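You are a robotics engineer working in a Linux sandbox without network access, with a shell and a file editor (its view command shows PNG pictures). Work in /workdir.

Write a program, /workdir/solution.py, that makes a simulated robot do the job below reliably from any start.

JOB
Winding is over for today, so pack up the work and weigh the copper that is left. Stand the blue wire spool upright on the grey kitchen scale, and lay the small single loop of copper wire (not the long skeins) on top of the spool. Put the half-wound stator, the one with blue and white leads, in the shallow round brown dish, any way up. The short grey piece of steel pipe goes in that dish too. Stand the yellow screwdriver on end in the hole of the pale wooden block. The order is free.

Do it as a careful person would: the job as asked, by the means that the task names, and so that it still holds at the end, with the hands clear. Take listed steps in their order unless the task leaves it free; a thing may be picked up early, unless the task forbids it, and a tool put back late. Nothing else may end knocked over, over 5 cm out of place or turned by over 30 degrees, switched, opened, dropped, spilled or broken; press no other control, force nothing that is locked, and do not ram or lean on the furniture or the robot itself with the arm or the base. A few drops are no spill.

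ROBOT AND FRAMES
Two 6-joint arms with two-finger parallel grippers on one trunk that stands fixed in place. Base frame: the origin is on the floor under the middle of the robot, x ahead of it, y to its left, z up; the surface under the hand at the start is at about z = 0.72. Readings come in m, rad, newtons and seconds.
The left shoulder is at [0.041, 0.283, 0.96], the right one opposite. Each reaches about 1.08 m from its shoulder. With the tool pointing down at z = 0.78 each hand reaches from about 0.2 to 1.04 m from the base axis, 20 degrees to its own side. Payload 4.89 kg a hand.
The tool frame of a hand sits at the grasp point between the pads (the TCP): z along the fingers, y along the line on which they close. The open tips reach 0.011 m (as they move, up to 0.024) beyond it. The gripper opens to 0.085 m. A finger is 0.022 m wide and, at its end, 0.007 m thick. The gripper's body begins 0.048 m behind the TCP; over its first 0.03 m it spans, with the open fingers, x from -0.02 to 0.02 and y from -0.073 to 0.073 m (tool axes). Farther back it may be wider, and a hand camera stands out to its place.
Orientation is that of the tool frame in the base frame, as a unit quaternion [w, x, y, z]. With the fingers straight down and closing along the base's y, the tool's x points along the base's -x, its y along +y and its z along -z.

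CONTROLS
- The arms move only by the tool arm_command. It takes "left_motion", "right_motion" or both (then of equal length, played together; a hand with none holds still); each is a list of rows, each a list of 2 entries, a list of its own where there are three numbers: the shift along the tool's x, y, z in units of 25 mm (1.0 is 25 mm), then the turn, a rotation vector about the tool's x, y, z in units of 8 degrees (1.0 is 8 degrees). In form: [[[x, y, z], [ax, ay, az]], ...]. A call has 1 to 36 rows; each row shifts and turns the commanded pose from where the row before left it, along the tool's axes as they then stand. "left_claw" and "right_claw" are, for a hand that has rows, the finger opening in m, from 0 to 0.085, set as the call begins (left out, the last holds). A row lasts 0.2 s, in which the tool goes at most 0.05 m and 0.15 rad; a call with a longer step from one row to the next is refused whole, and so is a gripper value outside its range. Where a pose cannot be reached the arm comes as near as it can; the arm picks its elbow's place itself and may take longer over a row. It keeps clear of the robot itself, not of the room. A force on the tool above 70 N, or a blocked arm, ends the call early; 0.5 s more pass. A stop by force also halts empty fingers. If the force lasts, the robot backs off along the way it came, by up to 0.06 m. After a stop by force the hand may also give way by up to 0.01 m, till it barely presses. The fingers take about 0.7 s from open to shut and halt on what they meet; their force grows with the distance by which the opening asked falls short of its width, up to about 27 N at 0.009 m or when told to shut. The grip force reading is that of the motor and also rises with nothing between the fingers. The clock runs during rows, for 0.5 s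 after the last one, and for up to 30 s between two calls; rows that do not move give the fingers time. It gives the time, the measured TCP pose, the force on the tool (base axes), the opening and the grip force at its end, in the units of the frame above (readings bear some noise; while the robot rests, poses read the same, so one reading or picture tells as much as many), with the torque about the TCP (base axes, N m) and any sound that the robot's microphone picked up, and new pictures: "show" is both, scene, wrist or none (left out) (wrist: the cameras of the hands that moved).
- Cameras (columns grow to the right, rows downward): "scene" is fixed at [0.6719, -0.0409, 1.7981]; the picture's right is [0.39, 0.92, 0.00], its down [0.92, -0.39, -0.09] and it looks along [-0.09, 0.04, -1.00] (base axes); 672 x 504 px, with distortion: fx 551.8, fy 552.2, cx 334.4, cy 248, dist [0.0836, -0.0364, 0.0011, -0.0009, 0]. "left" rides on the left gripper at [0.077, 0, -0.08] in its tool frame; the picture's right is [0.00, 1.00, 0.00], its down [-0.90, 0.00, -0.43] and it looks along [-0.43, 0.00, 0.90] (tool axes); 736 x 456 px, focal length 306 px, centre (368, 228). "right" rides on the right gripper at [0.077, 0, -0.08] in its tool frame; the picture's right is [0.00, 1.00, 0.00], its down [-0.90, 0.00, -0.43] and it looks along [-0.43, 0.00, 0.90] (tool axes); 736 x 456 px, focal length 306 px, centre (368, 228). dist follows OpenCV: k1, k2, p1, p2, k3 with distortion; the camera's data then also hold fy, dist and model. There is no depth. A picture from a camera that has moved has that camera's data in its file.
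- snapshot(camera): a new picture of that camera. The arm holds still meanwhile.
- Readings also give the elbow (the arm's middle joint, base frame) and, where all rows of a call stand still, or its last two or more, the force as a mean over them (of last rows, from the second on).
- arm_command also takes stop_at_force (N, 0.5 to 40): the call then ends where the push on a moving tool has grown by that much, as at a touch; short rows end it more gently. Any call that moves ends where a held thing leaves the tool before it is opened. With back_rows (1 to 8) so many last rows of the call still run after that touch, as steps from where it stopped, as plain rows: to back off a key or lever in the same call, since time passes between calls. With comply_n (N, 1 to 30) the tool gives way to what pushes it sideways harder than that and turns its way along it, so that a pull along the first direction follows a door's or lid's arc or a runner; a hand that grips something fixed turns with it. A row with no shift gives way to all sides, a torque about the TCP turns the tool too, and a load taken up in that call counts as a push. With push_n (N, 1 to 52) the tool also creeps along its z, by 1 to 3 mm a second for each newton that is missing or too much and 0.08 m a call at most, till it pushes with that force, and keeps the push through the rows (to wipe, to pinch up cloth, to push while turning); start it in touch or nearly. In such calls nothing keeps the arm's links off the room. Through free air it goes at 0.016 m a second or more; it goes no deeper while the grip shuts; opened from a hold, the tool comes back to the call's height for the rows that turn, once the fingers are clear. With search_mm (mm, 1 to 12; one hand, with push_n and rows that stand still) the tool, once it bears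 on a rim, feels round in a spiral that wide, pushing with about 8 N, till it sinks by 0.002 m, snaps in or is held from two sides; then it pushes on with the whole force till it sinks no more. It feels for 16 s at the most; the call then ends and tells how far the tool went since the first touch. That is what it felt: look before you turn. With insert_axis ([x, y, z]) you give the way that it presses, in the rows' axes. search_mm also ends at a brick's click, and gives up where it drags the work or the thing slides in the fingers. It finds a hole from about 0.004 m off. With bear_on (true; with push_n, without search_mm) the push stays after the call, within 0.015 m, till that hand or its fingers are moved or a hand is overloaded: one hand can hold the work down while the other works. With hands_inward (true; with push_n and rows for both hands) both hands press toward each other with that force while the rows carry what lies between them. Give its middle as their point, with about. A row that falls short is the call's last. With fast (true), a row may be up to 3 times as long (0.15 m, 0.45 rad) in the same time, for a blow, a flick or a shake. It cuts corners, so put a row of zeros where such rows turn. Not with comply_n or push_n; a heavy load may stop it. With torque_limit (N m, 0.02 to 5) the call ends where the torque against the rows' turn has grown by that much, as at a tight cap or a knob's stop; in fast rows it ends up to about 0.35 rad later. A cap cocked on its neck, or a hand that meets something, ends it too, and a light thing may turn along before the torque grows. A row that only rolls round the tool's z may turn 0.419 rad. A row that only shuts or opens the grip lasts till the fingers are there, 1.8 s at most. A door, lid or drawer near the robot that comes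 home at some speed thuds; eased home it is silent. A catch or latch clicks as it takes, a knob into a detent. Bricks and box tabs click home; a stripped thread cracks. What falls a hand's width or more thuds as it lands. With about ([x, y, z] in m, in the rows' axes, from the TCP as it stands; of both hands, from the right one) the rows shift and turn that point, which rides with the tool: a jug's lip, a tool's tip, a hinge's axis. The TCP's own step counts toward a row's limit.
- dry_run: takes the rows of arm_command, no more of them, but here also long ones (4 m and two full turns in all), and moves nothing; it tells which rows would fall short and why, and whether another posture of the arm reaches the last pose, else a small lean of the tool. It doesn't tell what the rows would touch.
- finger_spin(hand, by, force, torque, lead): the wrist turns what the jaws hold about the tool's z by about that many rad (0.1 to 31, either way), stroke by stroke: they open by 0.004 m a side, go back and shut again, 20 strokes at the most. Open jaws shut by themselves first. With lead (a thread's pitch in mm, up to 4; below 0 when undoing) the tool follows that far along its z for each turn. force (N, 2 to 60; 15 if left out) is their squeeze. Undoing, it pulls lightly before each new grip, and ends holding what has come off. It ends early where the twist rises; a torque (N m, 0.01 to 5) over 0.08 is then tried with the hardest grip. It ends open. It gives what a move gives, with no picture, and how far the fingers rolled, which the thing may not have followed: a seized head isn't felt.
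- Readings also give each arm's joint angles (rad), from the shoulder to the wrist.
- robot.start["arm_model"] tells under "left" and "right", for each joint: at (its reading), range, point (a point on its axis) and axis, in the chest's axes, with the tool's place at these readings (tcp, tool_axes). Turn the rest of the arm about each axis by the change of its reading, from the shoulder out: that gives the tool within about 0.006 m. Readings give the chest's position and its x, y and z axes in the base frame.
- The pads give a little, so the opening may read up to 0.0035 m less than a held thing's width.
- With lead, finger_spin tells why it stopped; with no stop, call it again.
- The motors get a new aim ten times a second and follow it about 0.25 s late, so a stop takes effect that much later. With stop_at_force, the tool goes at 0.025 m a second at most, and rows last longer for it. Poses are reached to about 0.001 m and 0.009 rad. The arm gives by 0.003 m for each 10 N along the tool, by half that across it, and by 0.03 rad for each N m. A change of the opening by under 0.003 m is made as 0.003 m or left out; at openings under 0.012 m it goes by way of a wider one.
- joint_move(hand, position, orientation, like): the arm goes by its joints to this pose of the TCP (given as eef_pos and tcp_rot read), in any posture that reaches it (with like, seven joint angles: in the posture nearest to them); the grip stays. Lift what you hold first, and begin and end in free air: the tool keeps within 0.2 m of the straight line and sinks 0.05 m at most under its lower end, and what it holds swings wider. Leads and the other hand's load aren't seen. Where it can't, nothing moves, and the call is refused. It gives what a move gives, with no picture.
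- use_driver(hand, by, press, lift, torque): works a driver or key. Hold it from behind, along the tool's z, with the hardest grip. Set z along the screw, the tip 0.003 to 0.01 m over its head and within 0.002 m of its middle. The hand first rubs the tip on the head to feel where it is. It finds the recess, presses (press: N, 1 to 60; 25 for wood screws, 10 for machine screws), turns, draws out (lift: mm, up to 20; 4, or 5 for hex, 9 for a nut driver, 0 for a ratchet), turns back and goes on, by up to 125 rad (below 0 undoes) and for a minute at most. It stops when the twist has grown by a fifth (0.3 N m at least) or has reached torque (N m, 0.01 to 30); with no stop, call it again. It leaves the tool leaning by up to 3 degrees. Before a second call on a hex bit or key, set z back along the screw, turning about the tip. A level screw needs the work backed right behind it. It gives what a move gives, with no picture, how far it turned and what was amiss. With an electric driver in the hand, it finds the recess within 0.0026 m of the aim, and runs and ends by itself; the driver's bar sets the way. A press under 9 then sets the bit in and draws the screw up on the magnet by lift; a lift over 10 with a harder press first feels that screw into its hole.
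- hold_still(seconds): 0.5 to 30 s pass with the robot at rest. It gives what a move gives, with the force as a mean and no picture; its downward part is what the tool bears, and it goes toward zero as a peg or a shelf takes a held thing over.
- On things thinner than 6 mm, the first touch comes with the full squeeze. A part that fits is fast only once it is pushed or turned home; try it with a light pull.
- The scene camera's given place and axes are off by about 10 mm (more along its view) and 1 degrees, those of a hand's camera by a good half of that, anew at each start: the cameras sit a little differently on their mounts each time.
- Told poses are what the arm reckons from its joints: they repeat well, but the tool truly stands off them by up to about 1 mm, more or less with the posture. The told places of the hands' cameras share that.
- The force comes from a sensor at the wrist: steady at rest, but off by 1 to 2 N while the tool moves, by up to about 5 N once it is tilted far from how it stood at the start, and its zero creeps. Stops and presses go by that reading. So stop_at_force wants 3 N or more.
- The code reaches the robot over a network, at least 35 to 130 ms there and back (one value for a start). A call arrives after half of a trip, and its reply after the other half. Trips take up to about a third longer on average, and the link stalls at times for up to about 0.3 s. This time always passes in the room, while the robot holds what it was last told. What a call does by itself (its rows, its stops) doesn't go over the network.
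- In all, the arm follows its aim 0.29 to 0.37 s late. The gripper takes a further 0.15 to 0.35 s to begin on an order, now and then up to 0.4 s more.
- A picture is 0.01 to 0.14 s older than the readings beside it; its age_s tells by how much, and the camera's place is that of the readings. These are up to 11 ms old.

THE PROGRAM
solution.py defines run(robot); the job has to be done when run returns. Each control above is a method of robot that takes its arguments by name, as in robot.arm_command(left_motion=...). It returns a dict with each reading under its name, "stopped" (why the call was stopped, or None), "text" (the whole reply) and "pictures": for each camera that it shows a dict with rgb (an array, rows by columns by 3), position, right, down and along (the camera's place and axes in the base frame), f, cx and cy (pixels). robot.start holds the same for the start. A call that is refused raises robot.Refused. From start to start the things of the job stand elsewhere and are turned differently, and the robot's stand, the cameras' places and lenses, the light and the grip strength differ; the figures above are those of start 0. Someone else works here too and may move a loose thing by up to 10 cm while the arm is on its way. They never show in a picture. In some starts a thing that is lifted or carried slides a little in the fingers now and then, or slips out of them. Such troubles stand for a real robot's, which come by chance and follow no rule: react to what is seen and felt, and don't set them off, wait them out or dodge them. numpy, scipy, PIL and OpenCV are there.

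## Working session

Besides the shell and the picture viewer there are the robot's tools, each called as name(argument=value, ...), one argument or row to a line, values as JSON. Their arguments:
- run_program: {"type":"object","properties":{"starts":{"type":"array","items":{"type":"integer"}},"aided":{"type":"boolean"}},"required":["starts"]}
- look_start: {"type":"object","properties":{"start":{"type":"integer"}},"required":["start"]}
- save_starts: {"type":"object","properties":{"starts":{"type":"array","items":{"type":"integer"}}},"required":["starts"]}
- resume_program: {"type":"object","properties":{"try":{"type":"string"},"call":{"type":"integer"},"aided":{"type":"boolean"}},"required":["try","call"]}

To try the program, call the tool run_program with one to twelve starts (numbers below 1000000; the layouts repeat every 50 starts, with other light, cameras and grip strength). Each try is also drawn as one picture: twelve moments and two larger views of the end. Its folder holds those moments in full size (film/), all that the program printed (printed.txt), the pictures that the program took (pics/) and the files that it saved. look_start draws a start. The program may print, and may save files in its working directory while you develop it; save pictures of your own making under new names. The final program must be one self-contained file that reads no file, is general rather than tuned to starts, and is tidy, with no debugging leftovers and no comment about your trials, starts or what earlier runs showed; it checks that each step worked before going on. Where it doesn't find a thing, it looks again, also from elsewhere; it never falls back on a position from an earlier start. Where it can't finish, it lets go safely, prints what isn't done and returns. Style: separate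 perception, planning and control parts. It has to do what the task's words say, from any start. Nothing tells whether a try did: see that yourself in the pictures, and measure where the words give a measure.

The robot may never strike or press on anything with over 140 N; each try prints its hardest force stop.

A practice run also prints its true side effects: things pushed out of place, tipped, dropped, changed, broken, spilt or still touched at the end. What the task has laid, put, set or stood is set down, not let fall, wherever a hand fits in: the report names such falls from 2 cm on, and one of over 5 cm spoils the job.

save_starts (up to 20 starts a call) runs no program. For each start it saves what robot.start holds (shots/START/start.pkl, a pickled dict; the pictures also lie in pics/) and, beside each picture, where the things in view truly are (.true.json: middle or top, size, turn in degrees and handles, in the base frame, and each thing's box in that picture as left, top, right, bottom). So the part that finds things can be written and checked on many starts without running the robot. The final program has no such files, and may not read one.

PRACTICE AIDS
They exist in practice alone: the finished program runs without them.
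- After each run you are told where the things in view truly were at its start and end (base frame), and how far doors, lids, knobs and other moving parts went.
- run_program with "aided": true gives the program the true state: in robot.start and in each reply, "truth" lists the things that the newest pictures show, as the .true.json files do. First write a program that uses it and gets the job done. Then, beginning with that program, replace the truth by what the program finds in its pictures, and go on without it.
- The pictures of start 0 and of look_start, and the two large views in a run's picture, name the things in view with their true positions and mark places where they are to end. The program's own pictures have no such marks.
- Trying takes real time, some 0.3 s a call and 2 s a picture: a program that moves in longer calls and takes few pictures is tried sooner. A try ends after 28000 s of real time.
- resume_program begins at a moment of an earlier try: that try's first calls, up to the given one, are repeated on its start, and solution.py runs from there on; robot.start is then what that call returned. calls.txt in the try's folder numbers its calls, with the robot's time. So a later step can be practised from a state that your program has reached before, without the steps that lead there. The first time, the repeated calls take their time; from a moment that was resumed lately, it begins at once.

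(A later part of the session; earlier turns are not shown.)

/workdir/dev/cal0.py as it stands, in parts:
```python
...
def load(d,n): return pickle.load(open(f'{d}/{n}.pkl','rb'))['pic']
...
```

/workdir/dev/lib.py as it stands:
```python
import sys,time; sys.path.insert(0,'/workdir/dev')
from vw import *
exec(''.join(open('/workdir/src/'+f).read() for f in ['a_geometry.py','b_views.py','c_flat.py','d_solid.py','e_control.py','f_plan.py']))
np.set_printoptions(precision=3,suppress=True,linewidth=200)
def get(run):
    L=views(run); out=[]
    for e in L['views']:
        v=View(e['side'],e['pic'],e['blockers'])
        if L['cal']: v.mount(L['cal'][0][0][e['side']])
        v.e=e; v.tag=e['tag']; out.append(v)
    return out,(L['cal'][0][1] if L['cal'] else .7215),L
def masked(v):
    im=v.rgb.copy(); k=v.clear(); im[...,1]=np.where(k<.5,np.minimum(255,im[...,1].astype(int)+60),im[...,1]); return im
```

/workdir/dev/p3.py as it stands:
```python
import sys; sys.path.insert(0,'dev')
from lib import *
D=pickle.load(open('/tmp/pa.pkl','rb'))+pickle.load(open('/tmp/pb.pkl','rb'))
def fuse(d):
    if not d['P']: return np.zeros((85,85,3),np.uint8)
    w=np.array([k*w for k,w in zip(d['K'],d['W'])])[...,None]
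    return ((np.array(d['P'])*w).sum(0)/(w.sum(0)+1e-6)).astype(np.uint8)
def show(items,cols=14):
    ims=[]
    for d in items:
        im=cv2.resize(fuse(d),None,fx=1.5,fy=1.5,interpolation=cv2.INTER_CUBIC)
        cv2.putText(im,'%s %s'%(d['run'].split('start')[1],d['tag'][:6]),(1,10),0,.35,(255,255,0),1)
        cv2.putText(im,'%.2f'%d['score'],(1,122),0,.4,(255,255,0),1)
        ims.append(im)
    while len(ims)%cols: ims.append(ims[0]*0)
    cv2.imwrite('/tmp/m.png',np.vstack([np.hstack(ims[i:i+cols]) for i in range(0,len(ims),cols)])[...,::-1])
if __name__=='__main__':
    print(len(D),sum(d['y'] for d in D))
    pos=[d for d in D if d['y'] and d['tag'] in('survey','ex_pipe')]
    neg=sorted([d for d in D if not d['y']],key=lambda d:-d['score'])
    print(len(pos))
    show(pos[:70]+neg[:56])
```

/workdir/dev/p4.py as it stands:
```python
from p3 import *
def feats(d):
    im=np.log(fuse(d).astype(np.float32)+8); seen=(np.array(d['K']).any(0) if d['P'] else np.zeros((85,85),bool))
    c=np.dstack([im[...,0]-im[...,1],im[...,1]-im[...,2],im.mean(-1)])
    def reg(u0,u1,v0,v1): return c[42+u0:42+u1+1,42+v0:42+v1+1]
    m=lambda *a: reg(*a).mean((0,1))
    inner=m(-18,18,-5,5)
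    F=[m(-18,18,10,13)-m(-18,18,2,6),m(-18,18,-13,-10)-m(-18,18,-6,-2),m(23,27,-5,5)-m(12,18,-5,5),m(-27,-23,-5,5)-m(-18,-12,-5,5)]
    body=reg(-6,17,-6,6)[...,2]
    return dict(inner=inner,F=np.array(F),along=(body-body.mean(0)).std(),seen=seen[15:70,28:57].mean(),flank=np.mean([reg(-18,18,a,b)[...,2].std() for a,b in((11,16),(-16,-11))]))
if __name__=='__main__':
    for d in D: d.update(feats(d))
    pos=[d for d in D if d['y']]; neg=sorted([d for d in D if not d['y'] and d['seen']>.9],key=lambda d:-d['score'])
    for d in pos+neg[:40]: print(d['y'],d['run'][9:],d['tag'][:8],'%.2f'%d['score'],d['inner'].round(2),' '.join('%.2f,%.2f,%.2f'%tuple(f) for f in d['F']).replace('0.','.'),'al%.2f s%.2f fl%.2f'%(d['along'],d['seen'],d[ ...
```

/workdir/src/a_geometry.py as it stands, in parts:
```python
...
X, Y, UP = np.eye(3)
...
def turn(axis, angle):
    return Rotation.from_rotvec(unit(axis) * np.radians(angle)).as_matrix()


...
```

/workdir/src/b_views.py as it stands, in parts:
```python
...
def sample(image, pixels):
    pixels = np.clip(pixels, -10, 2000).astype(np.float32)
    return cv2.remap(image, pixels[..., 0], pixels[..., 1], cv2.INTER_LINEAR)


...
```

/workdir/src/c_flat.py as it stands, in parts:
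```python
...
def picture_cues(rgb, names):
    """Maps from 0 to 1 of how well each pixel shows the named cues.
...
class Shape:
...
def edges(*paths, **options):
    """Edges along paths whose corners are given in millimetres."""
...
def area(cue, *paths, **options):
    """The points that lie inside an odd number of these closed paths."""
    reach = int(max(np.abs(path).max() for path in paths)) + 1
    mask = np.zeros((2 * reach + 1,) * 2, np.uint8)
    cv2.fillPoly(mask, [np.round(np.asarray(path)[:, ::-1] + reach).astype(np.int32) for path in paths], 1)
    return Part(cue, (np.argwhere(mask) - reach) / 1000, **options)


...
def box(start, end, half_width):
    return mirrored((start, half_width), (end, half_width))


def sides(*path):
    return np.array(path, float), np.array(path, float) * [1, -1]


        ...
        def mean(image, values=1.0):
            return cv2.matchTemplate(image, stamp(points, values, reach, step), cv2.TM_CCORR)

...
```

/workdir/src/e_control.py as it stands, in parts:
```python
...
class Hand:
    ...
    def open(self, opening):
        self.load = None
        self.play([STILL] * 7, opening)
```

```bash
cd /workdir; echo $PYTHONPATH; python3 dev/p4.py
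```

```text
1 15 survey 0.51 [0.11 0.1  4.32] .04,.12,-.23 .03,.03,.36 -.02,.01,.33 .12,.14,-.54 al0.04 s1.00 fl0.14
1 17 survey 0.64 [0.14 0.12 4.04] -.02,.08,-.02 -.03,-.02,.61 -.05,.01,.53 .04,.05,-.25 al0.04 s1.00 fl0.17
1 17 ex_pipe 0.72 [0.12 0.11 4.1 ] -.01,.09,-.04 -.03,-.00,.51 -.09,.03,.50 .05,.07,-.22 al0.04 s1.00 fl0.19
1 17 st_pipe 0.68 [0.13 0.11 4.11] -.03,.10,.05 -.01,.01,.55 -.04,.04,.48 .03,.04,-.31 al0.05 s1.00 fl0.30
1 17 ex_pipe 0.60 [0.13 0.09 4.71] .32,.14,-1.35 .21,.07,-.56 .28,.10,-.89 .35,.17,-1.16 al0.04 s1.00 fl0.43
1 17 ex_dish 0.50 [0.1  0.1  4.68] .20,.06,-.75 .12,.01,-.09 .18,.04,-.31 .21,.09,-.83 al0.03 s1.00 fl0.28
1 54 survey 0.57 [0.13 0.11 4.26] .02,.11,-.19 .01,.02,.43 -.04,.03,.42 .09,.11,-.54 al0.03 s1.00 fl0.16
1 55 survey 0.62 [0.14 0.12 4.  ] -.02,.08,-.10 -.02,-.02,.46 -.05,.00,.49 .05,.04,-.43 al0.03 s1.00 fl0.19
1 55 ex_pipe 0.61 [0.12 0.11 4.11] .00,.09,-.26 -.03,-.02,.49 -.07,.00,.32 .06,.07,-.33 al0.04 s1.00 fl0.17
1 55 ex_pipe 0.53 [0.12 0.11 4.16] -.03,-.02,.45 .01,.09,-.31 .07,.07,-.43 -.05,.01,.21 al0.15 s1.00 fl0.17
1 55 survey 0.63 [0.14 0.12 4.  ] -.02,.08,-.11 -.02,-.02,.44 -.04,.01,.47 .04,.05,-.40 al0.03 s1.00 fl0.21
1 55 ex_pipe 0.60 [0.12 0.11 4.17] -.00,.08,-.26 -.03,-.02,.48 -.06,.00,.35 .06,.06,-.38 al0.04 s1.00 fl0.16
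1 55 st_pipe 0.68 [0.14 0.11 3.93] -.03,.09,.00 -.01,-.00,.38 -.04,.02,.49 .03,.05,-.48 al0.04 s1.00 fl0.29
1 55 ex_pipe 0.61 [0.09 0.09 4.54] .28,.11,-1.22 .23,.06,-.57 .24,.06,-.79 .32,.15,-1.24 al0.04 s1.00 fl0.45
1 55 ex_dish 0.49 [0.1  0.09 4.41] .12,.01,-.17 .16,.03,-.53 .20,.08,-.95 .16,.03,-.30 al0.13 s1.00 fl0.29
1 58 survey 0.59 [0.1  0.08 4.21] .03,.11,-.10 .03,.01,.46 -.03,.02,.39 .12,.12,-.41 al0.04 s1.00 fl0.14
1 58 ex_pipe 0.62 [0.1  0.08 4.28] .05,.15,-.20 .01,.01,.47 -.05,.01,.36 .11,.12,-.36 al0.04 s1.00 fl0.16
1 58 st_pipe 0.71 [0.1  0.07 4.13] .02,.16,.03 .04,.04,.47 -.03,.03,.55 .09,.11,-.43 al0.03 s1.00 fl0.28
1 58 ex_pipe 0.55 [0.08 0.06 4.7 ] .30,.18,-1.32 .20,.06,-.31 .26,.13,-.71 .30,.09,-1.02 al0.04 s1.00 fl0.46
1 58 ex_pipe 0.54 [0.08 0.06 4.75] .30,.17,-1.24 .18,.04,-.23 .24,.12,-.60 .30,.09,-1.03 al0.04 s1.00 fl0.48
1 58 ex_dish 0.51 [0.08 0.06 4.54] .22,.13,-.79 .11,.03,.12 .17,.10,.04 .15,.01,-.65 al0.04 s1.00 fl0.24
1 64 survey 0.62 [0.12 0.1  4.21] .02,.11,-.05 .00,.01,.49 -.03,.02,.27 .07,.09,-.30 al0.04 s1.00 fl0.11
1 0 survey 0.65 [0.19 0.18 4.2 ] .01,.11,-.02 -.01,.01,.53 -.05,.03,.43 .07,.09,-.27 al0.03 s1.00 fl0.12
1 0 ex_pipe 0.63 [0.19 0.18 4.38] .02,.12,-.11 -.02,.01,.52 -.05,.02,.36 .07,.10,-.23 al0.04 s1.00 fl0.14
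1 0 st_pipe 0.65 [0.21 0.19 4.19] -.02,.12,.09 -.01,.01,.60 -.04,.02,.51 .04,.07,-.25 al0.05 s1.00 fl0.31
1 0 ex_pipe 0.63 [0.17 0.17 4.66] .28,.14,-1.05 .22,.08,-.41 .27,.11,-.85 .28,.13,-1.07 al0.04 s1.00 fl0.47
1 0 ex_dish 0.55 [0.18 0.18 4.4 ] .18,.06,-.29 .11,.01,.21 .16,.05,-.18 .20,.08,-.84 al0.03 s1.00 fl0.34
1 52 survey 0.65 [0.2  0.19 4.11] .03,.14,.18 .00,.02,.51 -.03,.04,.51 .08,.13,-.12 al0.03 s1.00 fl0.12
1 52 ex_pipe 0.68 [0.22 0.22 4.21] .04,.16,.16 -.02,.00,.57 -.07,.03,.49 .08,.13,-.11 al0.04 s1.00 fl0.13
1 52 st_pipe 0.68 [0.22 0.21 4.  ] .02,.18,.17 -.00,.02,.65 -.04,.04,.55 .07,.12,-.11 al0.03 s0.99 fl0.28
1 52 ex_pipe 0.62 [0.12 0.12 4.7 ] .34,.22,-1.14 .21,.07,-.39 .24,.13,-.65 .31,.12,-1.21 al0.04 s1.00 fl0.47
1 52 ex_dish 0.50 [0.12 0.1  4.48] .25,.18,-.40 .13,.06,.03 .16,.10,.25 .22,.08,-.95 al0.07 s1.00 fl0.25
1 53 survey 0.62 [0.12 0.08 4.12] -.03,.07,.02 -.03,-.01,.56 -.06,.02,.50 .03,.05,-.14 al0.03 s1.00 fl0.15
1 53 ex_pipe 0.68 [0.11 0.08 4.12] -.02,.08,-.01 -.04,-.01,.58 -.09,.01,.51 .04,.06,-.13 al0.04 s1.00 fl0.19
1 53 st_pipe 0.68 [0.12 0.08 4.09] -.05,.09,.10 -.01,.00,.57 -.03,.03,.45 .02,.04,-.21 al0.04 s1.00 fl0.29
1 53 ex_pipe 0.56 [0.08 0.06 4.57] .18,.05,-.69 .19,.06,-.51 .28,.11,-1.15 .23,.08,-.83 al0.19 s1.00 fl0.50
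1 53 ex_dish 0.54 [0.09 0.06 4.28] .13,.01,-.27 .10,.01,.05 .10,-.00,.18 .25,.08,-1.09 al0.06 s1.00 fl0.31
1 56 survey 0.64 [0.14 0.11 4.31] .02,.11,-.05 -.00,.00,.51 -.03,.01,.30 .07,.09,-.28 al0.03 s1.00 fl0.12
1 56 ex_pipe 0.68 [0.14 0.11 4.31] .02,.13,-.04 -.01,.00,.53 -.05,.01,.34 .08,.10,-.22 al0.05 s1.00 fl0.13
1 56 st_pipe 0.73 [0.16 0.11 4.14] -.01,.12,.20 .00,.02,.55 -.06,.03,.56 .05,.07,-.28 al0.04 s1.00 fl0.27
1 56 ex_pipe 0.57 [0.12 0.09 4.58] .26,.13,-.81 .18,.04,-.14 .23,.09,-.65 .25,.08,-.93 al0.04 s1.00 fl0.53
1 56 ex_dish 0.55 [0.12 0.08 4.42] .16,.08,-.15 .11,.02,.18 .14,.05,.11 .21,.07,-.87 al0.04 s1.00 fl0.29
1 59 survey 0.67 [0.16 0.12 4.38] -.01,.11,.29 -.02,-.00,.61 -.05,.03,.46 .05,.08,.08 al0.03 s1.00 fl0.14
1 59 ex_pipe 0.59 [0.14 0.11 4.47] .01,.13,.24 -.03,-.00,.62 -.05,.02,.24 .07,.11,.02 al0.04 s1.00 fl0.14
1 59 st_pipe 0.77 [0.16 0.11 4.28] -.02,.13,.35 -.01,.01,.66 -.06,.04,.59 .03,.08,.04 al0.04 s1.00 fl0.31
1 59 ex_pipe 0.67 [0.16 0.09 4.71] .25,.17,-.42 .20,.06,-.34 .19,.07,-.38 .31,.13,-1.12 al0.05 s1.00 fl0.54
1 59 ex_dish 0.63 [0.18 0.11 4.49] .12,.08,.19 .08,-.00,.24 .07,.02,.59 .21,.08,-.82 al0.05 s1.00 fl0.26
1 61 survey 0.65 [0.15 0.13 4.27] .00,.10,.33 -.02,.00,.61 -.05,.02,.32 .06,.09,.01 al0.03 s1.00 fl0.13
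1 61 ex_pipe 0.64 [0.14 0.13 4.34] .02,.13,.31 -.02,.00,.63 -.05,.02,.22 .07,.10,.04 al0.03 s1.00 fl0.15
1 61 st_pipe 0.79 [0.15 0.14 4.18] -.01,.12,.45 -.02,.01,.71 -.07,.04,.69 .05,.08,.23 al0.03 s1.00 fl0.24
1 61 ex_pipe 0.66 [0.1  0.08 4.53] .28,.18,-.57 .22,.06,-.34 .17,.06,-.16 .33,.15,-1.29 al0.04 s1.00 fl0.54
1 61 ex_dish 0.65 [0.11 0.1  4.29] .15,.08,.10 .09,-.00,.24 .08,.01,.77 .22,.05,-.86 al0.05 s1.00 fl0.31
1 72 survey 0.68 [0.12 0.13 4.43] .01,.11,.24 -.02,.00,.60 -.05,.03,.43 .06,.09,.02 al0.03 s1.00 fl0.13
1 72 ex_pipe 0.63 [0.11 0.13 4.53] .02,.13,.16 -.03,.00,.61 -.04,.02,.27 .07,.10,-.01 al0.04 s1.00 fl0.14
1 72 st_pipe 0.78 [0.12 0.13 4.39] -.01,.13,.31 -.02,.02,.65 -.07,.05,.65 .04,.08,.15 al0.04 s1.00 fl0.27
1 72 ex_pipe 0.67 [0.1  0.1  4.72] .28,.15,-.63 .20,.06,-.34 .17,.06,-.20 .31,.14,-1.25 al0.05 s1.00 fl0.54
1 72 ex_dish 0.66 [0.12 0.1  4.45] .16,.08,-.06 .10,.00,.17 .07,.01,.68 .23,.07,-.89 al0.05 s1.00 fl0.29
1 1 survey 0.61 [0.15 0.14 4.13] .00,.11,.02 -.00,.01,.48 -.05,.04,.54 .06,.08,-.33 al0.03 s1.00 fl0.15
1 1 ex_pipe 0.71 [0.16 0.16 4.05] .02,.12,-.01 -.02,-.01,.58 -.10,.02,.55 .07,.09,-.23 al0.04 s1.00 fl0.15
1 1 st_pipe 0.68 [0.18 0.16 3.86] -.01,.14,.03 -.02,-.01,.64 -.05,.02,.57 .05,.10,-.34 al0.04 s1.00 fl0.30
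1 1 ex_pipe 0.59 [0.09 0.11 4.77] .32,.17,-1.36 .24,.08,-.57 .25,.10,-.78 .31,.13,-1.20 al0.04 s1.00 fl0.42
1 1 ex_dish 0.51 [0.1  0.12 4.46] .19,.10,-.57 .10,.02,.17 .17,.07,-.31 .04,.00,-.42 al0.06 s1.00 fl0.32
0 56 st_pipe 0.69 [0.23 0.17 4.03] .02,.01,-.29 .09,.04,-.08 -.14,.08,.41 .25,.23,.65 al0.11 s1.00 fl0.30
0 17 st_pipe 0.65 [0.2  0.15 4.13] .00,.01,-.14 .17,.10,-.25 -.15,.10,.50 .37,.25,.64 al0.24 s1.00 fl0.28
0 58 st_pipe 0.64 [0.18 0.14 4.13] .02,.04,-.24 .02,.00,-.29 -.07,.13,-.07 .47,.35,-.37 al0.11 s1.00 fl0.28
0 59 ex_screw 0.63 [0.17 0.36 3.94] -.04,-.13,.23 -.04,-.09,1.22 .18,.93,.79 -.16,-.88,.59 al0.08 s1.00 fl0.29
0 61 st_pipe 0.63 [0.21 0.18 4.2 ] -.01,.01,-.31 .05,.01,.06 -.15,.09,.40 .49,.37,-.38 al0.27 s1.00 fl0.29
0 72 ex_screw 0.62 [0.14 0.39 4.02] -.03,-.14,.28 -.03,-.11,1.21 .19,.93,.79 -.17,-1.02,.64 al0.08 s1.00 fl0.28
0 72 st_pipe 0.62 [0.19 0.21 4.05] .00,.04,-.19 -.02,-.03,.50 -.05,.07,.30 .26,.16,-.34 al0.17 s1.00 fl0.24
0 58 st_pipe 0.61 [0.16 0.17 4.3 ] .00,-.00,.01 .05,.03,-.50 .11,.06,-.60 -.01,-.01,.25 al0.18 s1.00 fl0.21
0 55 st_pipe 0.60 [0.24 0.17 3.73] .03,.03,-.34 .13,.04,-.14 -.19,.08,.44 .17,.18,.71 al0.20 s1.00 fl0.41
0 61 ex_screw 0.60 [0.13 0.34 3.86] -.01,-.11,.44 -.00,-.08,1.07 .20,.76,.77 -.18,-.97,.68 al0.08 s1.00 fl0.25
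0 1 st_pipe 0.59 [0.19 0.23 4.17] .04,.01,-.10 .06,.02,-.45 .07,.02,-.59 -.01,.00,.22 al0.18 s1.00 fl0.32
0 59 st_pipe 0.59 [0.19 0.19 4.37] .15,.09,-.39 -.02,-.01,-.03 .03,-.00,-.28 .02,.00,.25 al0.18 s1.00 fl0.25
0 1 st_pipe 0.59 [0.23 0.2  3.93] .01,.03,-.19 .03,.00,-.32 -.12,.13,.26 .53,.33,-.44 al0.11 s1.00 fl0.26
0 54 ex_pipe 0.59 [0.22 0.13 3.89] -.08,-.07,.89 -.05,-.04,.41 -.10,-.05,.88 -.29,-.02,-.49 al0.25 s0.98 fl0.39
0 59 st_pipe 0.59 [0.21 0.18 4.03] -.00,.05,-.13 -.00,.00,.41 -.07,.12,.20 .25,.17,-.41 al0.12 s1.00 fl0.25
0 54 ex_pipe 0.59 [0.2  0.12 3.95] -.08,-.05,.82 -.07,-.04,.61 -.07,-.04,.80 -.31,.09,.35 al0.29 s1.00 fl0.39
0 58 ex_pipe 0.58 [0.07 0.03 4.48] .00,-.01,-.19 .16,.15,-.41 -.07,-.06,.54 .20,.18,-.59 al0.26 s1.00 fl0.28
0 64 ex_pipe 0.58 [0.11 0.09 4.49] .05,.04,-.17 -.01,.00,.02 .22,.17,-1.06 -.01,.01,.34 al0.39 s1.00 fl0.45
0 58 ex_pipe 0.58 [0.19 0.12 3.7 ] -.12,-.08,.75 -.11,-.10,.55 -.10,-.06,.85 -.32,.06,.58 al0.33 s1.00 fl0.42
0 56 ex_screw 0.58 [0.17 0.4  3.91] -.03,-.14,.35 -.01,-.12,1.02 .16,.80,1.03 -.20,-1.12,.65 al0.09 s1.00 fl0.26
0 53 st_pipe 0.58 [0.15 0.11 4.17] -.01,-.00,-.16 .05,.05,-.10 -.06,.06,.35 .38,.26,.48 al0.20 s1.00 fl0.19
0 58 ex_pipe 0.57 [0.08 0.04 4.45] .00,-.02,-.20 .18,.16,-.38 -.08,-.06,.54 .20,.19,-.52 al0.27 s1.00 fl0.26
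0 58 ex_pipe 0.57 [0.1  0.06 4.57] .04,.04,-.20 -.00,-.00,-.02 .18,.15,-.93 -.05,-.05,.23 al0.44 s1.00 fl0.40
0 17 ex_pipe 0.57 [0.35 0.1  3.74] .03,.06,.14 .15,.18,.47 .29,.19,.42 -.69,.10,.41 al0.17 s1.00 fl0.40
0 54 ex_pipe 0.57 [0.11 0.06 4.73] .02,.01,-.39 .16,.13,-.55 -.05,-.03,.36 .18,.15,-.57 al0.29 s1.00 fl0.29
0 54 ex_pipe 0.57 [0.11 0.06 4.76] .02,.01,-.40 .16,.13,-.56 -.03,-.02,.26 .17,.14,-.50 al0.28 s1.00 fl0.28
0 54 ex_pipe 0.56 [0.11 0.06 4.74] .02,.01,-.35 .16,.13,-.55 -.02,-.01,.25 .17,.13,-.51 al0.28 s1.00 fl0.29
0 61 ex_stato 0.56 [0.14 0.13 4.13] .01,.03,.30 .02,.05,.47 .04,.08,.45 -.03,-.02,.28 al0.23 s1.00 fl0.11
0 15 ex_pipe 0.56 [0.12 0.1  4.74] .04,.03,-.20 -.00,.01,-.04 .18,.14,-.92 -.05,-.05,.33 al0.46 s1.00 fl0.40
0 15 ex_pipe 0.56 [0.12 0.11 4.73] .04,.03,-.23 .01,.01,-.08 .17,.12,-.85 -.05,-.05,.30 al0.45 s1.00 fl0.39
0 53 ex_screw 0.56 [0.13 0.38 3.83] -.02,-.17,.36 -.03,-.19,1.03 .20,.87,.91 -.22,-1.16,.68 al0.14 s1.00 fl0.25
0 54 ex_pipe 0.56 [0.11 0.06 4.73] -.00,-.00,-.11 .18,.14,-.60 -.09,-.05,.59 .18,.15,-.54 al0.32 s1.00 fl0.28
0 15 ex_pipe 0.56 [0.12 0.1  4.74] .04,.04,-.22 .00,.01,-.05 .16,.13,-.88 -.06,-.05,.35 al0.47 s1.00 fl0.41
0 54 ex_pipe 0.56 [0.13 0.09 4.75] .08,.06,-.40 -.00,-.01,.04 -.10,-.07,.77 .16,.11,-.37 al0.34 s1.00 fl0.44
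0 17 ex_pipe 0.56 [0.07 0.07 4.99] .36,.11,-.82 .15,.04,-.72 .50,.06,-.42 .02,.01,-.14 al0.05 s1.00 fl0.31
0 0 ex_screw 0.56 [0.22 0.51 4.01] -.01,-.14,.35 -.01,-.18,1.00 .16,1.03,1.05 -.17,-1.19,.51 al0.07 s1.00 fl0.26
0 54 ex_pipe 0.56 [0.11 0.06 4.78] .02,.01,-.42 .16,.13,-.54 -.03,-.02,.29 .17,.14,-.51 al0.28 s1.00 fl0.28
0 1 survey 0.56 [-0.04  0.13  4.94] .04,-.05,.10 -.00,-.01,.30 .01,.03,-.26 .03,-.06,.30 al0.18 s1.00 fl0.10
0 17 ex_pipe 0.56 [0.35 0.1  3.73] .02,.05,.16 .13,.18,.37 .28,.17,.39 -.74,.10,.49 al0.18 s1.00 fl0.37
0 54 ex_pipe 0.56 [0.11 0.06 4.73] .02,.00,-.36 .16,.13,-.55 -.04,-.03,.32 .18,.14,-.57 al0.29 s1.00 fl0.29
```

```bash
cd /workdir; cat > dev/p5.py <<'E'
from p3 import *
def feats(d):
    im=np.log(fuse(d).astype(np.float32)+8); seen=(np.array(d['K']).any(0) if d['P'] else np.zeros((85,85),bool))
    c=np.dstack([im[...,0]-im[...,1],im[...,1]-im[...,2],im.mean(-1)])
    def reg(u0,u1,v0,v1): return c[42+u0:42+u1+1,42+v0:42+v1+1]
    m=lambda *a: reg(*a).mean((0,1))
    inner=m(-17,17,-5,5)
    F=np.array([m(-18,18,10,13),m(-18,18,-13,-10),m(23,27,-5,5),m(-27,-23,-5,5)])-inner
    al=min(np.sqrt(((b-b.mean(0))**2).mean((0,1))@[4,4,1]) for b in (reg(-6,17,-6,6),reg(-17,6,-6,6)))
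    con=np.sqrt(F**2@[9,9,1])
    return dict(inner=inner,con=con,along=al,seen=seen[15:70,28:57].mean())
for d in D:
    d.update(feats(d))
    d['even']=1/(1+(d['along']/0.075)**4); d['cf']=np.prod(d['con']/(d['con']+0.1))**.5
    d['neutral']=np.exp(-(max(np.abs(d['inner'][:2]-.1).max()-.15,0)/.1)**2)
    d['new']=d['score']*d['even']*d['cf']*d['neutral']*d['seen']**4
pos=sorted([d for d in D if d['y']],key=lambda d:d['new']); neg=sorted([d for d in D if not d['y']],key=lambda d:-d['new'])
for d in pos[:20]+pos[-3:]+neg[:22]: print(d['y'],d['run'][9:],d['tag'][:8],'%.2f -> %.2f'%(d['score'],d['new']),d['inner'].round(2),d['con'].round(2),'al%.3f ev%.2f cf%.2f s%.2f'%(d['along'],d['even'],d['cf'],d['seen']))
show(neg[:28])
E
python3 dev/p5.py
```

```text
1 53 ex_pipe 0.56 -> 0.02 [0.08 0.06 4.56] [1.02 0.95 1.26 1.12] al0.159 ev0.05 cf0.84 s1.00
1 52 ex_dish 0.50 -> 0.17 [0.12 0.1  4.47] [0.75 0.8  0.68 0.84] al0.080 ev0.44 cf0.78 s1.00
1 1 ex_dish 0.51 -> 0.20 [0.1  0.12 4.45] [0.56 0.57 0.69 0.31] al0.071 ev0.56 cf0.69 s1.00
1 55 ex_pipe 0.53 -> 0.20 [0.12 0.11 4.14] [0.18 0.2  0.31 0.21] al0.051 ev0.82 cf0.47 s1.00
1 53 ex_dish 0.54 -> 0.22 [0.09 0.06 4.28] [0.38 0.44 0.33 1.02] al0.068 ev0.59 cf0.67 s1.00
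1 17 st_pipe 0.68 -> 0.23 [0.13 0.12 4.1 ] [0.36 0.37 0.42 0.13] al0.066 ev0.62 cf0.53 s1.00
1 1 st_pipe 0.68 -> 0.23 [0.18 0.16 3.84] [0.42 0.47 0.53 0.27] al0.073 ev0.53 cf0.64 s1.00
1 17 survey 0.64 -> 0.23 [0.14 0.12 4.02] [0.29 0.38 0.47 0.12] al0.061 ev0.70 cf0.52 s1.00
1 15 survey 0.51 -> 0.25 [0.11 0.11 4.31] [0.25 0.38 0.25 0.55] al0.049 ev0.85 cf0.58 s1.00
1 55 ex_pipe 0.60 -> 0.26 [0.12 0.11 4.16] [0.22 0.24 0.33 0.24] al0.049 ev0.85 cf0.51 s1.00
1 55 ex_pipe 0.61 -> 0.27 [0.12 0.11 4.1 ] [0.23 0.25 0.31 0.22] al0.048 ev0.85 cf0.51 s1.00
1 55 survey 0.62 -> 0.27 [0.14 0.12 3.99] [0.27 0.26 0.45 0.19] al0.051 ev0.82 cf0.53 s1.00
1 55 survey 0.63 -> 0.27 [0.14 0.12 3.99] [0.24 0.24 0.43 0.21] al0.050 ev0.83 cf0.52 s1.00
1 0 st_pipe 0.65 -> 0.28 [0.21 0.19 4.18] [0.4  0.48 0.42 0.2 ] al0.059 ev0.72 cf0.60 s1.00
1 64 survey 0.62 -> 0.28 [0.12 0.1  4.21] [0.23 0.37 0.2  0.3 ] al0.047 ev0.87 cf0.53 s1.00
1 55 st_pipe 0.68 -> 0.29 [0.14 0.11 3.92] [0.32 0.23 0.45 0.28] al0.058 ev0.74 cf0.57 s1.00
1 58 survey 0.59 -> 0.29 [0.1  0.08 4.2 ] [0.21 0.39 0.32 0.46] al0.048 ev0.86 cf0.58 s1.00
1 53 st_pipe 0.68 -> 0.29 [0.12 0.08 4.07] [0.38 0.41 0.41 0.1 ] al0.049 ev0.84 cf0.51 s1.00
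1 53 survey 0.62 -> 0.29 [0.12 0.08 4.11] [0.29 0.41 0.44 0.15] al0.046 ev0.88 cf0.54 s1.00
1 59 ex_pipe 0.59 -> 0.30 [0.14 0.11 4.46] [0.31 0.58 0.21 0.44] al0.048 ev0.86 cf0.60 s1.00
1 0 ex_pipe 0.63 -> 0.47 [0.17 0.17 4.66] [1.12 1.19 1.28 1.23] al0.046 ev0.88 cf0.85 s1.00
1 72 st_pipe 0.78 -> 0.50 [0.12 0.13 4.38] [0.44 0.64 0.62 0.48] al0.043 ev0.90 cf0.71 s1.00
1 61 st_pipe 0.79 -> 0.52 [0.15 0.14 4.16] [0.51 0.72 0.68 0.55] al0.045 ev0.89 cf0.74 s1.00
0 17 ex_pipe 0.56 -> 0.36 [0.07 0.07 4.99] [1.33 0.97 1.55 0.24] al0.049 ev0.85 cf0.75 s1.00
0 58 ex_pipe 0.54 -> 0.34 [0.07 0.05 5.02] [1.28 0.93 1.35 0.32] al0.051 ev0.82 cf0.77 s1.00
0 1 survey 0.53 -> 0.33 [0.1  0.11 4.87] [1.49 0.8  1.46 0.21] al0.047 ev0.86 cf0.73 s1.00
0 52 survey 0.53 -> 0.33 [0.17 0.18 4.98] [1.55 0.77 1.48 0.27] al0.051 ev0.83 cf0.75 s1.00
0 53 survey 0.55 -> 0.32 [0.05 0.03 4.86] [1.46 0.58 1.38 0.18] al0.049 ev0.85 cf0.69 s1.00
0 52 survey 0.52 -> 0.32 [0.17 0.18 5.01] [1.5  0.94 1.42 0.27] al0.054 ev0.79 cf0.76 s1.00
0 58 survey 0.53 -> 0.31 [0.07 0.04 4.92] [1.31 0.86 1.42 0.34] al0.057 ev0.75 cf0.78 s1.00
0 55 survey 0.49 -> 0.31 [0.12 0.09 4.34] [0.69 0.52 0.63 0.28] al0.038 ev0.94 cf0.68 s1.00
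0 0 survey 0.48 -> 0.31 [0.19 0.15 4.82] [0.31 0.99 1.27 1.7 ] al0.050 ev0.83 cf0.77 s1.00
0 58 survey 0.47 -> 0.31 [0.08 0.05 4.53] [0.53 0.45 0.6  0.41] al0.033 ev0.96 cf0.69 s1.00
0 17 ex_pipe 0.56 -> 0.31 [0.07 0.07 4.98] [1.51 0.86 1.67 0.25] al0.058 ev0.73 cf0.75 s1.00
0 52 ex_pipe 0.56 -> 0.31 [0.16 0.18 5.01] [1.52 0.77 1.5  0.3 ] al0.059 ev0.73 cf0.76 s1.00
0 52 survey 0.49 -> 0.31 [0.25 0.21 4.79] [0.37 0.76 0.85 1.77] al0.052 ev0.81 cf0.77 s1.00
0 55 survey 0.53 -> 0.31 [0.07 0.07 4.76] [1.21 0.84 1.31 0.21] al0.052 ev0.81 cf0.72 s1.00
0 1 ex_pipe 0.56 -> 0.31 [0.1  0.11 4.82] [1.65 0.84 1.7  0.3 ] al0.060 ev0.71 cf0.77 s1.00
0 54 survey 0.53 -> 0.31 [0.09 0.09 4.87] [1.36 0.73 1.53 0.33] al0.057 ev0.75 cf0.77 s1.00
0 1 survey 0.47 -> 0.31 [0.16 0.12 4.77] [0.34 0.94 0.99 1.82] al0.050 ev0.84 cf0.78 s1.00
0 17 ex_pipe 0.55 -> 0.30 [0.07 0.07 5.04] [1.61 0.77 1.73 0.26] al0.058 ev0.74 cf0.75 s1.00
0 1 survey 0.54 -> 0.30 [0.1  0.11 4.84] [1.61 0.66 1.74 0.25] al0.057 ev0.75 cf0.74 s1.00
0 61 survey 0.53 -> 0.30 [0.1  0.11 5.15] [1.35 0.64 1.25 0.08] al0.027 ev0.98 cf0.58 s1.00
0 58 survey 0.54 -> 0.30 [0.07 0.04 4.94] [1.48 0.68 1.55 0.34] al0.059 ev0.72 cf0.77 s1.00
0 1 survey 0.45 -> 0.30 [0.17 0.14 4.35] [0.38 0.51 0.54 1.12] al0.039 ev0.93 cf0.72 s1.00
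```

View /tmp/m.png

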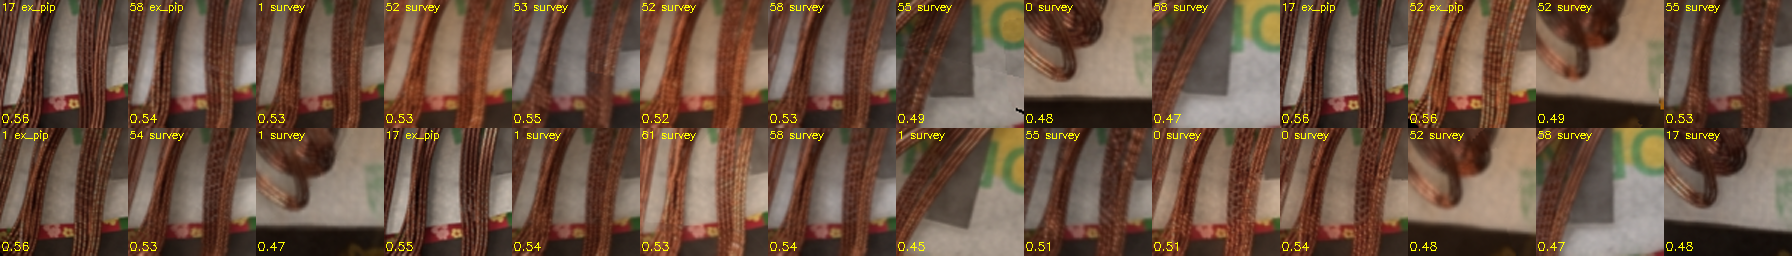

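```bash
cd /workdir; cat > dev/p6.py <<'E'
from p3 import *
def cues(d):
    tot={};W=0
    for P,w,K in zip(d['P'],d['W'],d['K']):
        m=picture_cues(P,{'edge','steel'}); lg=np.log(P.astype(np.float32)+8)
        m['tones']=np.dstack([lg[...,0]-lg[...,1],lg[...,1]-lg[...,2],lg.mean(-1)])
        k=cv2.erode(K.astype(np.uint8),np.ones((3,3),np.uint8))*w; W=W+k
        for n in m: tot[n]=tot.get(n,0)+m[n]*(k[...,None] if m[n].ndim==3 else k)
    return {n:t/((W+.02)[...,None] if t.ndim==3 else W+.02) for n,t in tot.items()},W
D=[d for d in D if d['P']]
for d in D: d['m'],d['w']=cues(d)
D=[d for d in D if (d['w'][15:70,28:57]>0.1).mean()>.9]
pickle.dump([{k:v for k,v in d.items() if k not in 'PWK'}|{'f':fuse(d)} for d in D],open('/tmp/pc.pkl','wb'))
def avg(items):
    E=np.mean([d['m']['edge'] for d in items],0); f=np.mean([fuse(d) for d in items],0)
    g=lambda a: np.dstack([np.clip(a*255,0,255)]*3)
    return cv2.resize(np.hstack([f,g(E[...,0]),g(-E[...,0])]).astype(np.uint8),None,fx=4,fy=4,interpolation=cv2.INTER_NEAREST)
pos=[d for d in D if d['y'] and d['score']>.565]
ims=[avg([d for d in pos if d['p'][0]>.6 and d['tag']=='ex_pipe']),avg([d for d in pos if d['p'][0]<.6]),avg([d for d in pos if d['tag']=='st_pipe'])]
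cv2.imwrite('/tmp/m.png',np.vstack(ims)[...,::-1])
for sel in (lambda d:d['p'][0]>.6 and d['tag']=='ex_pipe',lambda d:d['p'][0]<.6,lambda d:d['tag']=='survey'):
    E=np.mean([d['m']['edge'] for d in pos if sel(d)],0)[...,0]
    print('cross',E[42-25:42+26,38:47].mean(1).round(1)); print('side',-E[36:60,42-12:42+13].mean(0).round(1),-E[24:31,42-12:42+13].mean(0).round(1))
E
python3 dev/p6.py
```

```text
cross [-0.  -0.   0.1  0.4  0.6  0.6  0.4 -0.2 -0.2  0.   0.1  0.3  0.6  0.5  0.1  0.  -0.4 -0.5 -0.5 -0.5 -0.5 -0.5 -0.5 -0.5 -0.5 -0.5 -0.4 -0.4 -0.3 -0.4 -0.5 -0.5 -0.4 -0.5 -0.4 -0.4 -0.4 -0.4 -0.4
 -0.4 -0.4 -0.4 -0.4 -0.4 -0.4 -0.1  0.5  0.6  0.4  0.2  0.2]
side [0.2 0.3 0.2 0.6 0.9 1.  0.7 0.5 0.8 0.8 0.6 0.2 0.3 0.4 0.4 0.3 0.2 0.4 0.4 0.5 0.5 0.2 0.1 0.2 0.3] [ 0.3  0.2  0.3  0.8  0.9  0.7  0.4  0.5  0.5  0.4 -0.  -0.6 -0.6 -0.3 -0.2 -0.2 -0.6 -0.4  0.3  0.5  0.6  0.7  0.5  0.2  0.1]
cross [-0.2 -0.3 -0.3 -0.3  0.   0.5  0.7  0.5 -0.3 -0.5 -0.3 -0.   0.4  0.3 -0.1 -0.1 -0.6 -0.6 -0.6 -0.6 -0.6 -0.6 -0.7 -0.7 -0.7 -0.7 -0.6 -0.6 -0.6 -0.6 -0.6 -0.6 -0.6 -0.6 -0.6 -0.6 -0.6 -0.6 -0.6
 -0.6 -0.6 -0.6 -0.6 -0.6 -0.5  0.   0.7  0.8  0.6  0.3  0.4]
side [-0.3 -0.3 -0.3  0.1  0.6  0.7  0.8  0.9  0.9  0.9  0.7  0.4  0.4  0.6  0.7  0.5  0.6  0.9  0.9  0.8  0.6  0.1 -0.2 -0.1 -0.1] [ 0.1  0.   0.3  0.7  0.7  0.6  0.6  0.7  0.6  0.4 -0.1 -0.5 -0.3 -0.1  0.1  0.2 -0.3  0.3  0.6  0.8  0.8  0.8  0.6  0.3  0.2]
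cross [ 0.1  0.3  0.4  0.4  0.5  0.6  0.4 -0.  -0.   0.1  0.2  0.3  0.4  0.3 -0.  -0.1 -0.3 -0.4 -0.4 -0.4 -0.4 -0.4 -0.4 -0.4 -0.4 -0.4 -0.4 -0.4 -0.4 -0.4 -0.4 -0.4 -0.4 -0.4 -0.4 -0.4 -0.4 -0.4 -0.4
 -0.4 -0.4 -0.4 -0.4 -0.4 -0.2  0.2  0.5  0.6  0.4  0.1  0.1]
side [ 0.2  0.2  0.3  0.7  0.9  0.9  0.7  0.4  0.6  0.7  0.6  0.4  0.3  0.3  0.3  0.3  0.2  0.2  0.3  0.5  0.5  0.3  0.  -0.   0. ] [ 0.2  0.3  0.5  0.8  0.8  0.6  0.4  0.3  0.3  0.2 -0.  -0.4 -0.5 -0.4 -0.3 -0.3 -0.4 -0.3  0.   0.4  0.5  0.6  0.5  0.1 -0.1]
```

View /tmp/m.png

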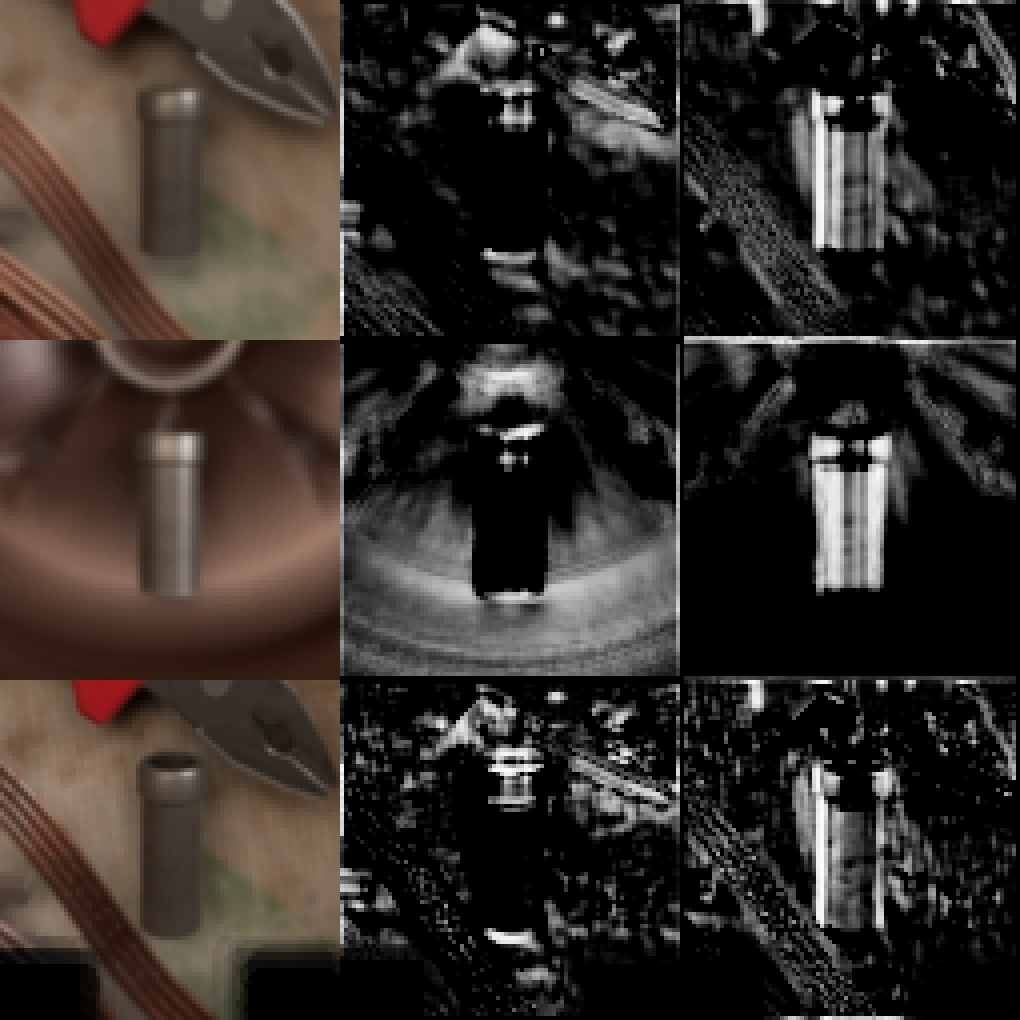

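```bash
cd /workdir; cat > dev/p7.py <<'E'
from p3 import *
D=pickle.load(open('/tmp/pc.pkl','rb'))
PARTS=dict(
 left=edges(((-19,8.2),(-13,8.2),(-12,7.5),(20,7.3))), right=edges(((-19,-8.2),(-13,-8.2),(-12,-7.5),(20,-7.3))),
 foot=edges(box(21.5,21.5,5)), top=edges(box(-20,-20,5)), collar=edges(box(-12.7,-12.7,5)),
 steel=area('steel',box(-18,18,5)), shading=edges(*sides((-8,2),(18,2)),*sides((-8,4.5),(18,4.5))),
 offfoot=edges(*sides((25,7.5),(35,7.5)),lacking=True), offtop=edges(*sides((-24,8),(-34,8)),lacking=True))
def val(p,m,R,sh):
    pts=(p.points*1000)@R.T+sh+42; px=pts[None,:,::-1]
    if p.cue=='edge':
        e=sample(m['edge'],px)[0]; t=2*(p.normals+np.arctan2(R[1,0],R[0,0])); v=(e[:,0]*np.cos(t)+e[:,1]*np.sin(t)).mean()
    else: v=sample(m[p.cue],px).mean()
    return np.clip(1-v if p.lacking else (v+.075)/1.25,.03,1)
out=[]
for d in D:
    best=None
    for a in (0,180):
      for da in (-4,0,4):
        R=turn(UP,a+da)[:2,:2]
        for sh in itertools.product((-2,-1,0,1,2),(-1,0,1)):
            f=np.array([val(p,d['m'],R,np.array(sh)) for p in PARTS.values()]); s=np.log(f).mean()
            if best is None or s>best[0]: best=(s,f,R,np.array(sh))
    s,f,R,sh=best
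    g=np.stack(np.meshgrid(np.arange(-7,18.),np.arange(-5,6.),indexing='ij'),-1)@R.T+sh+42
    t=sample(d['m']['tones'],g[...,::-1]); al=(t[...,2]-t[...,2].mean(0)).std()
    out.append({k:d[k] for k in('run','tag','y','score','p','f')}|dict(parts=f,al=al,s=np.exp(s),inner=t.mean((0,1))))
pickle.dump(out,open('/tmp/pd.pkl','wb'))
pos=sorted([d for d in out if d['y']],key=lambda d:d['s']); neg=sorted([d for d in out if not d['y'] and d['al']<.1],key=lambda d:-d['s'])
print(list(PARTS))
for d in pos[:16]+pos[-3:]+neg[:16]: print(d['y'],d['run'][9:],d['tag'][:8],'%.2f -> %.2f'%(d['score'],d['s']),d['parts'].round(2),'al%.3f'%d['al'])
print(max(d['s'] for d in out if not d['y']))
E
time python3 dev/p7.py
```

```text
['left', 'right', 'foot', 'top', 'collar', 'steel', 'shading', 'offfoot', 'offtop']
1 58 ex_dish 0.51 -> 0.47 [0.56 0.59 0.39 0.49 0.03 0.81 0.67 1.   1.  ] al0.086
1 17 ex_dish 0.50 -> 0.47 [0.54 0.51 0.5  0.48 0.03 0.79 0.71 1.   1.  ] al0.031
1 1 ex_dish 0.51 -> 0.47 [0.49 0.57 0.47 0.53 0.03 0.84 0.71 1.   0.96] al0.029
1 15 survey 0.51 -> 0.51 [0.37 0.59 0.27 0.42 0.27 0.83 0.46 0.81 1.  ] al0.070
1 55 ex_dish 0.49 -> 0.53 [0.55 0.46 0.32 0.51 0.16 0.84 0.61 1.   1.  ] al0.067
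1 55 ex_pipe 0.53 -> 0.54 [0.61 0.53 0.09 0.57 0.54 0.85 0.57 0.96 1.  ] al0.074
1 54 survey 0.57 -> 0.55 [0.41 0.63 0.36 0.43 0.3  0.83 0.52 0.96 1.  ] al0.061
1 52 ex_dish 0.50 -> 0.57 [0.44 0.6  0.45 0.65 0.15 0.81 0.63 1.   1.  ] al0.072
1 53 ex_dish 0.54 -> 0.57 [0.43 0.54 0.27 0.65 0.32 0.85 0.57 1.   1.  ] al0.067
1 58 survey 0.59 -> 0.57 [0.37 0.69 0.42 0.45 0.42 0.85 0.41 0.94 1.  ] al0.062
1 64 survey 0.62 -> 0.57 [0.48 0.74 0.29 0.46 0.47 0.85 0.4  0.85 1.  ] al0.041
1 61 survey 0.65 -> 0.58 [0.58 0.73 0.35 0.49 0.35 0.85 0.37 0.89 1.  ] al0.031
1 53 ex_pipe 0.56 -> 0.58 [0.36 0.64 0.74 0.48 0.16 0.84 0.64 1.   1.  ] al0.045
1 58 ex_pipe 0.54 -> 0.58 [0.8  0.53 0.53 0.56 0.12 0.68 0.7  1.   1.  ] al0.109
1 56 ex_dish 0.55 -> 0.58 [0.37 0.54 0.33 0.66 0.35 0.84 0.57 1.   1.  ] al0.056
1 0 ex_dish 0.55 -> 0.58 [0.54 0.58 0.42 0.64 0.21 0.78 0.63 1.   0.88] al0.032
1 17 ex_pipe 0.72 -> 0.71 [0.48 0.8  0.73 0.82 0.56 0.86 0.45 0.89 1.  ] al0.046
1 72 ex_pipe 0.67 -> 0.71 [0.68 0.68 0.67 0.67 0.37 0.82 0.73 1.   1.  ] al0.051
1 72 st_pipe 0.78 -> 0.71 [0.69 0.81 0.76 0.84 0.68 0.86 0.23 1.   1.  ] al0.037
0 56 st_pipe 0.69 -> 0.51 [0.55 0.48 0.67 0.37 0.4  0.7  0.13 1.   1.  ] al0.057
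0 17 st_pipe 0.54 -> 0.50 [0.41 0.43 0.4  0.55 0.25 0.65 0.34 0.97 0.9 ] al0.087
0 58 st_pipe 0.64 -> 0.49 [0.41 0.48 0.43 0.62 0.31 0.83 0.15 0.92 0.93] al0.095
0 55 st_pipe 0.60 -> 0.44 [0.43 0.4  0.47 0.25 0.43 0.68 0.12 0.96 1.  ] al0.077
0 53 st_pipe 0.58 -> 0.44 [0.29 0.6  0.15 0.64 0.33 0.84 0.14 1.   1.  ] al0.078
0 59 st_pipe 0.59 -> 0.43 [0.41 0.44 0.55 0.21 0.35 0.71 0.14 0.74 1.  ] al0.065
0 17 survey 0.48 -> 0.43 [0.43 0.15 0.55 0.59 0.33 0.51 0.16 0.9  1.  ] al0.087
0 54 survey 0.50 -> 0.42 [0.38 0.21 0.4  0.57 0.28 0.47 0.28 0.67 1.  ] al0.060
0 1 st_pipe 0.59 -> 0.42 [0.36 0.49 0.52 0.2  0.36 0.66 0.12 0.82 1.  ] al0.093
0 54 survey 0.52 -> 0.42 [0.19 0.59 0.69 0.24 0.18 0.85 0.14 1.   1.  ] al0.037
0 52 survey 0.49 -> 0.41 [0.07 0.38 0.81 0.28 0.67 0.69 0.17 1.   0.74] al0.049
0 17 survey 0.51 -> 0.41 [0.41 0.19 0.34 0.47 0.49 0.53 0.12 0.8  1.  ] al0.087
0 0 survey 0.48 -> 0.41 [0.07 0.26 0.79 0.4  0.63 0.68 0.13 1.   0.96] al0.058
0 61 ex_pipe 0.55 -> 0.41 [0.15 0.38 0.79 0.45 0.2  0.82 0.09 1.   1.  ] al0.052
0 17 survey 0.48 -> 0.40 [0.1  0.31 0.72 0.26 0.6  0.69 0.11 1.   0.99] al0.058
0 17 survey 0.47 -> 0.40 [0.09 0.23 0.76 0.37 0.59 0.72 0.11 1.   0.93] al0.051
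0.5549403090673134
real	0m24.926s
user	0m24.126s
sys	0m0.376s
```

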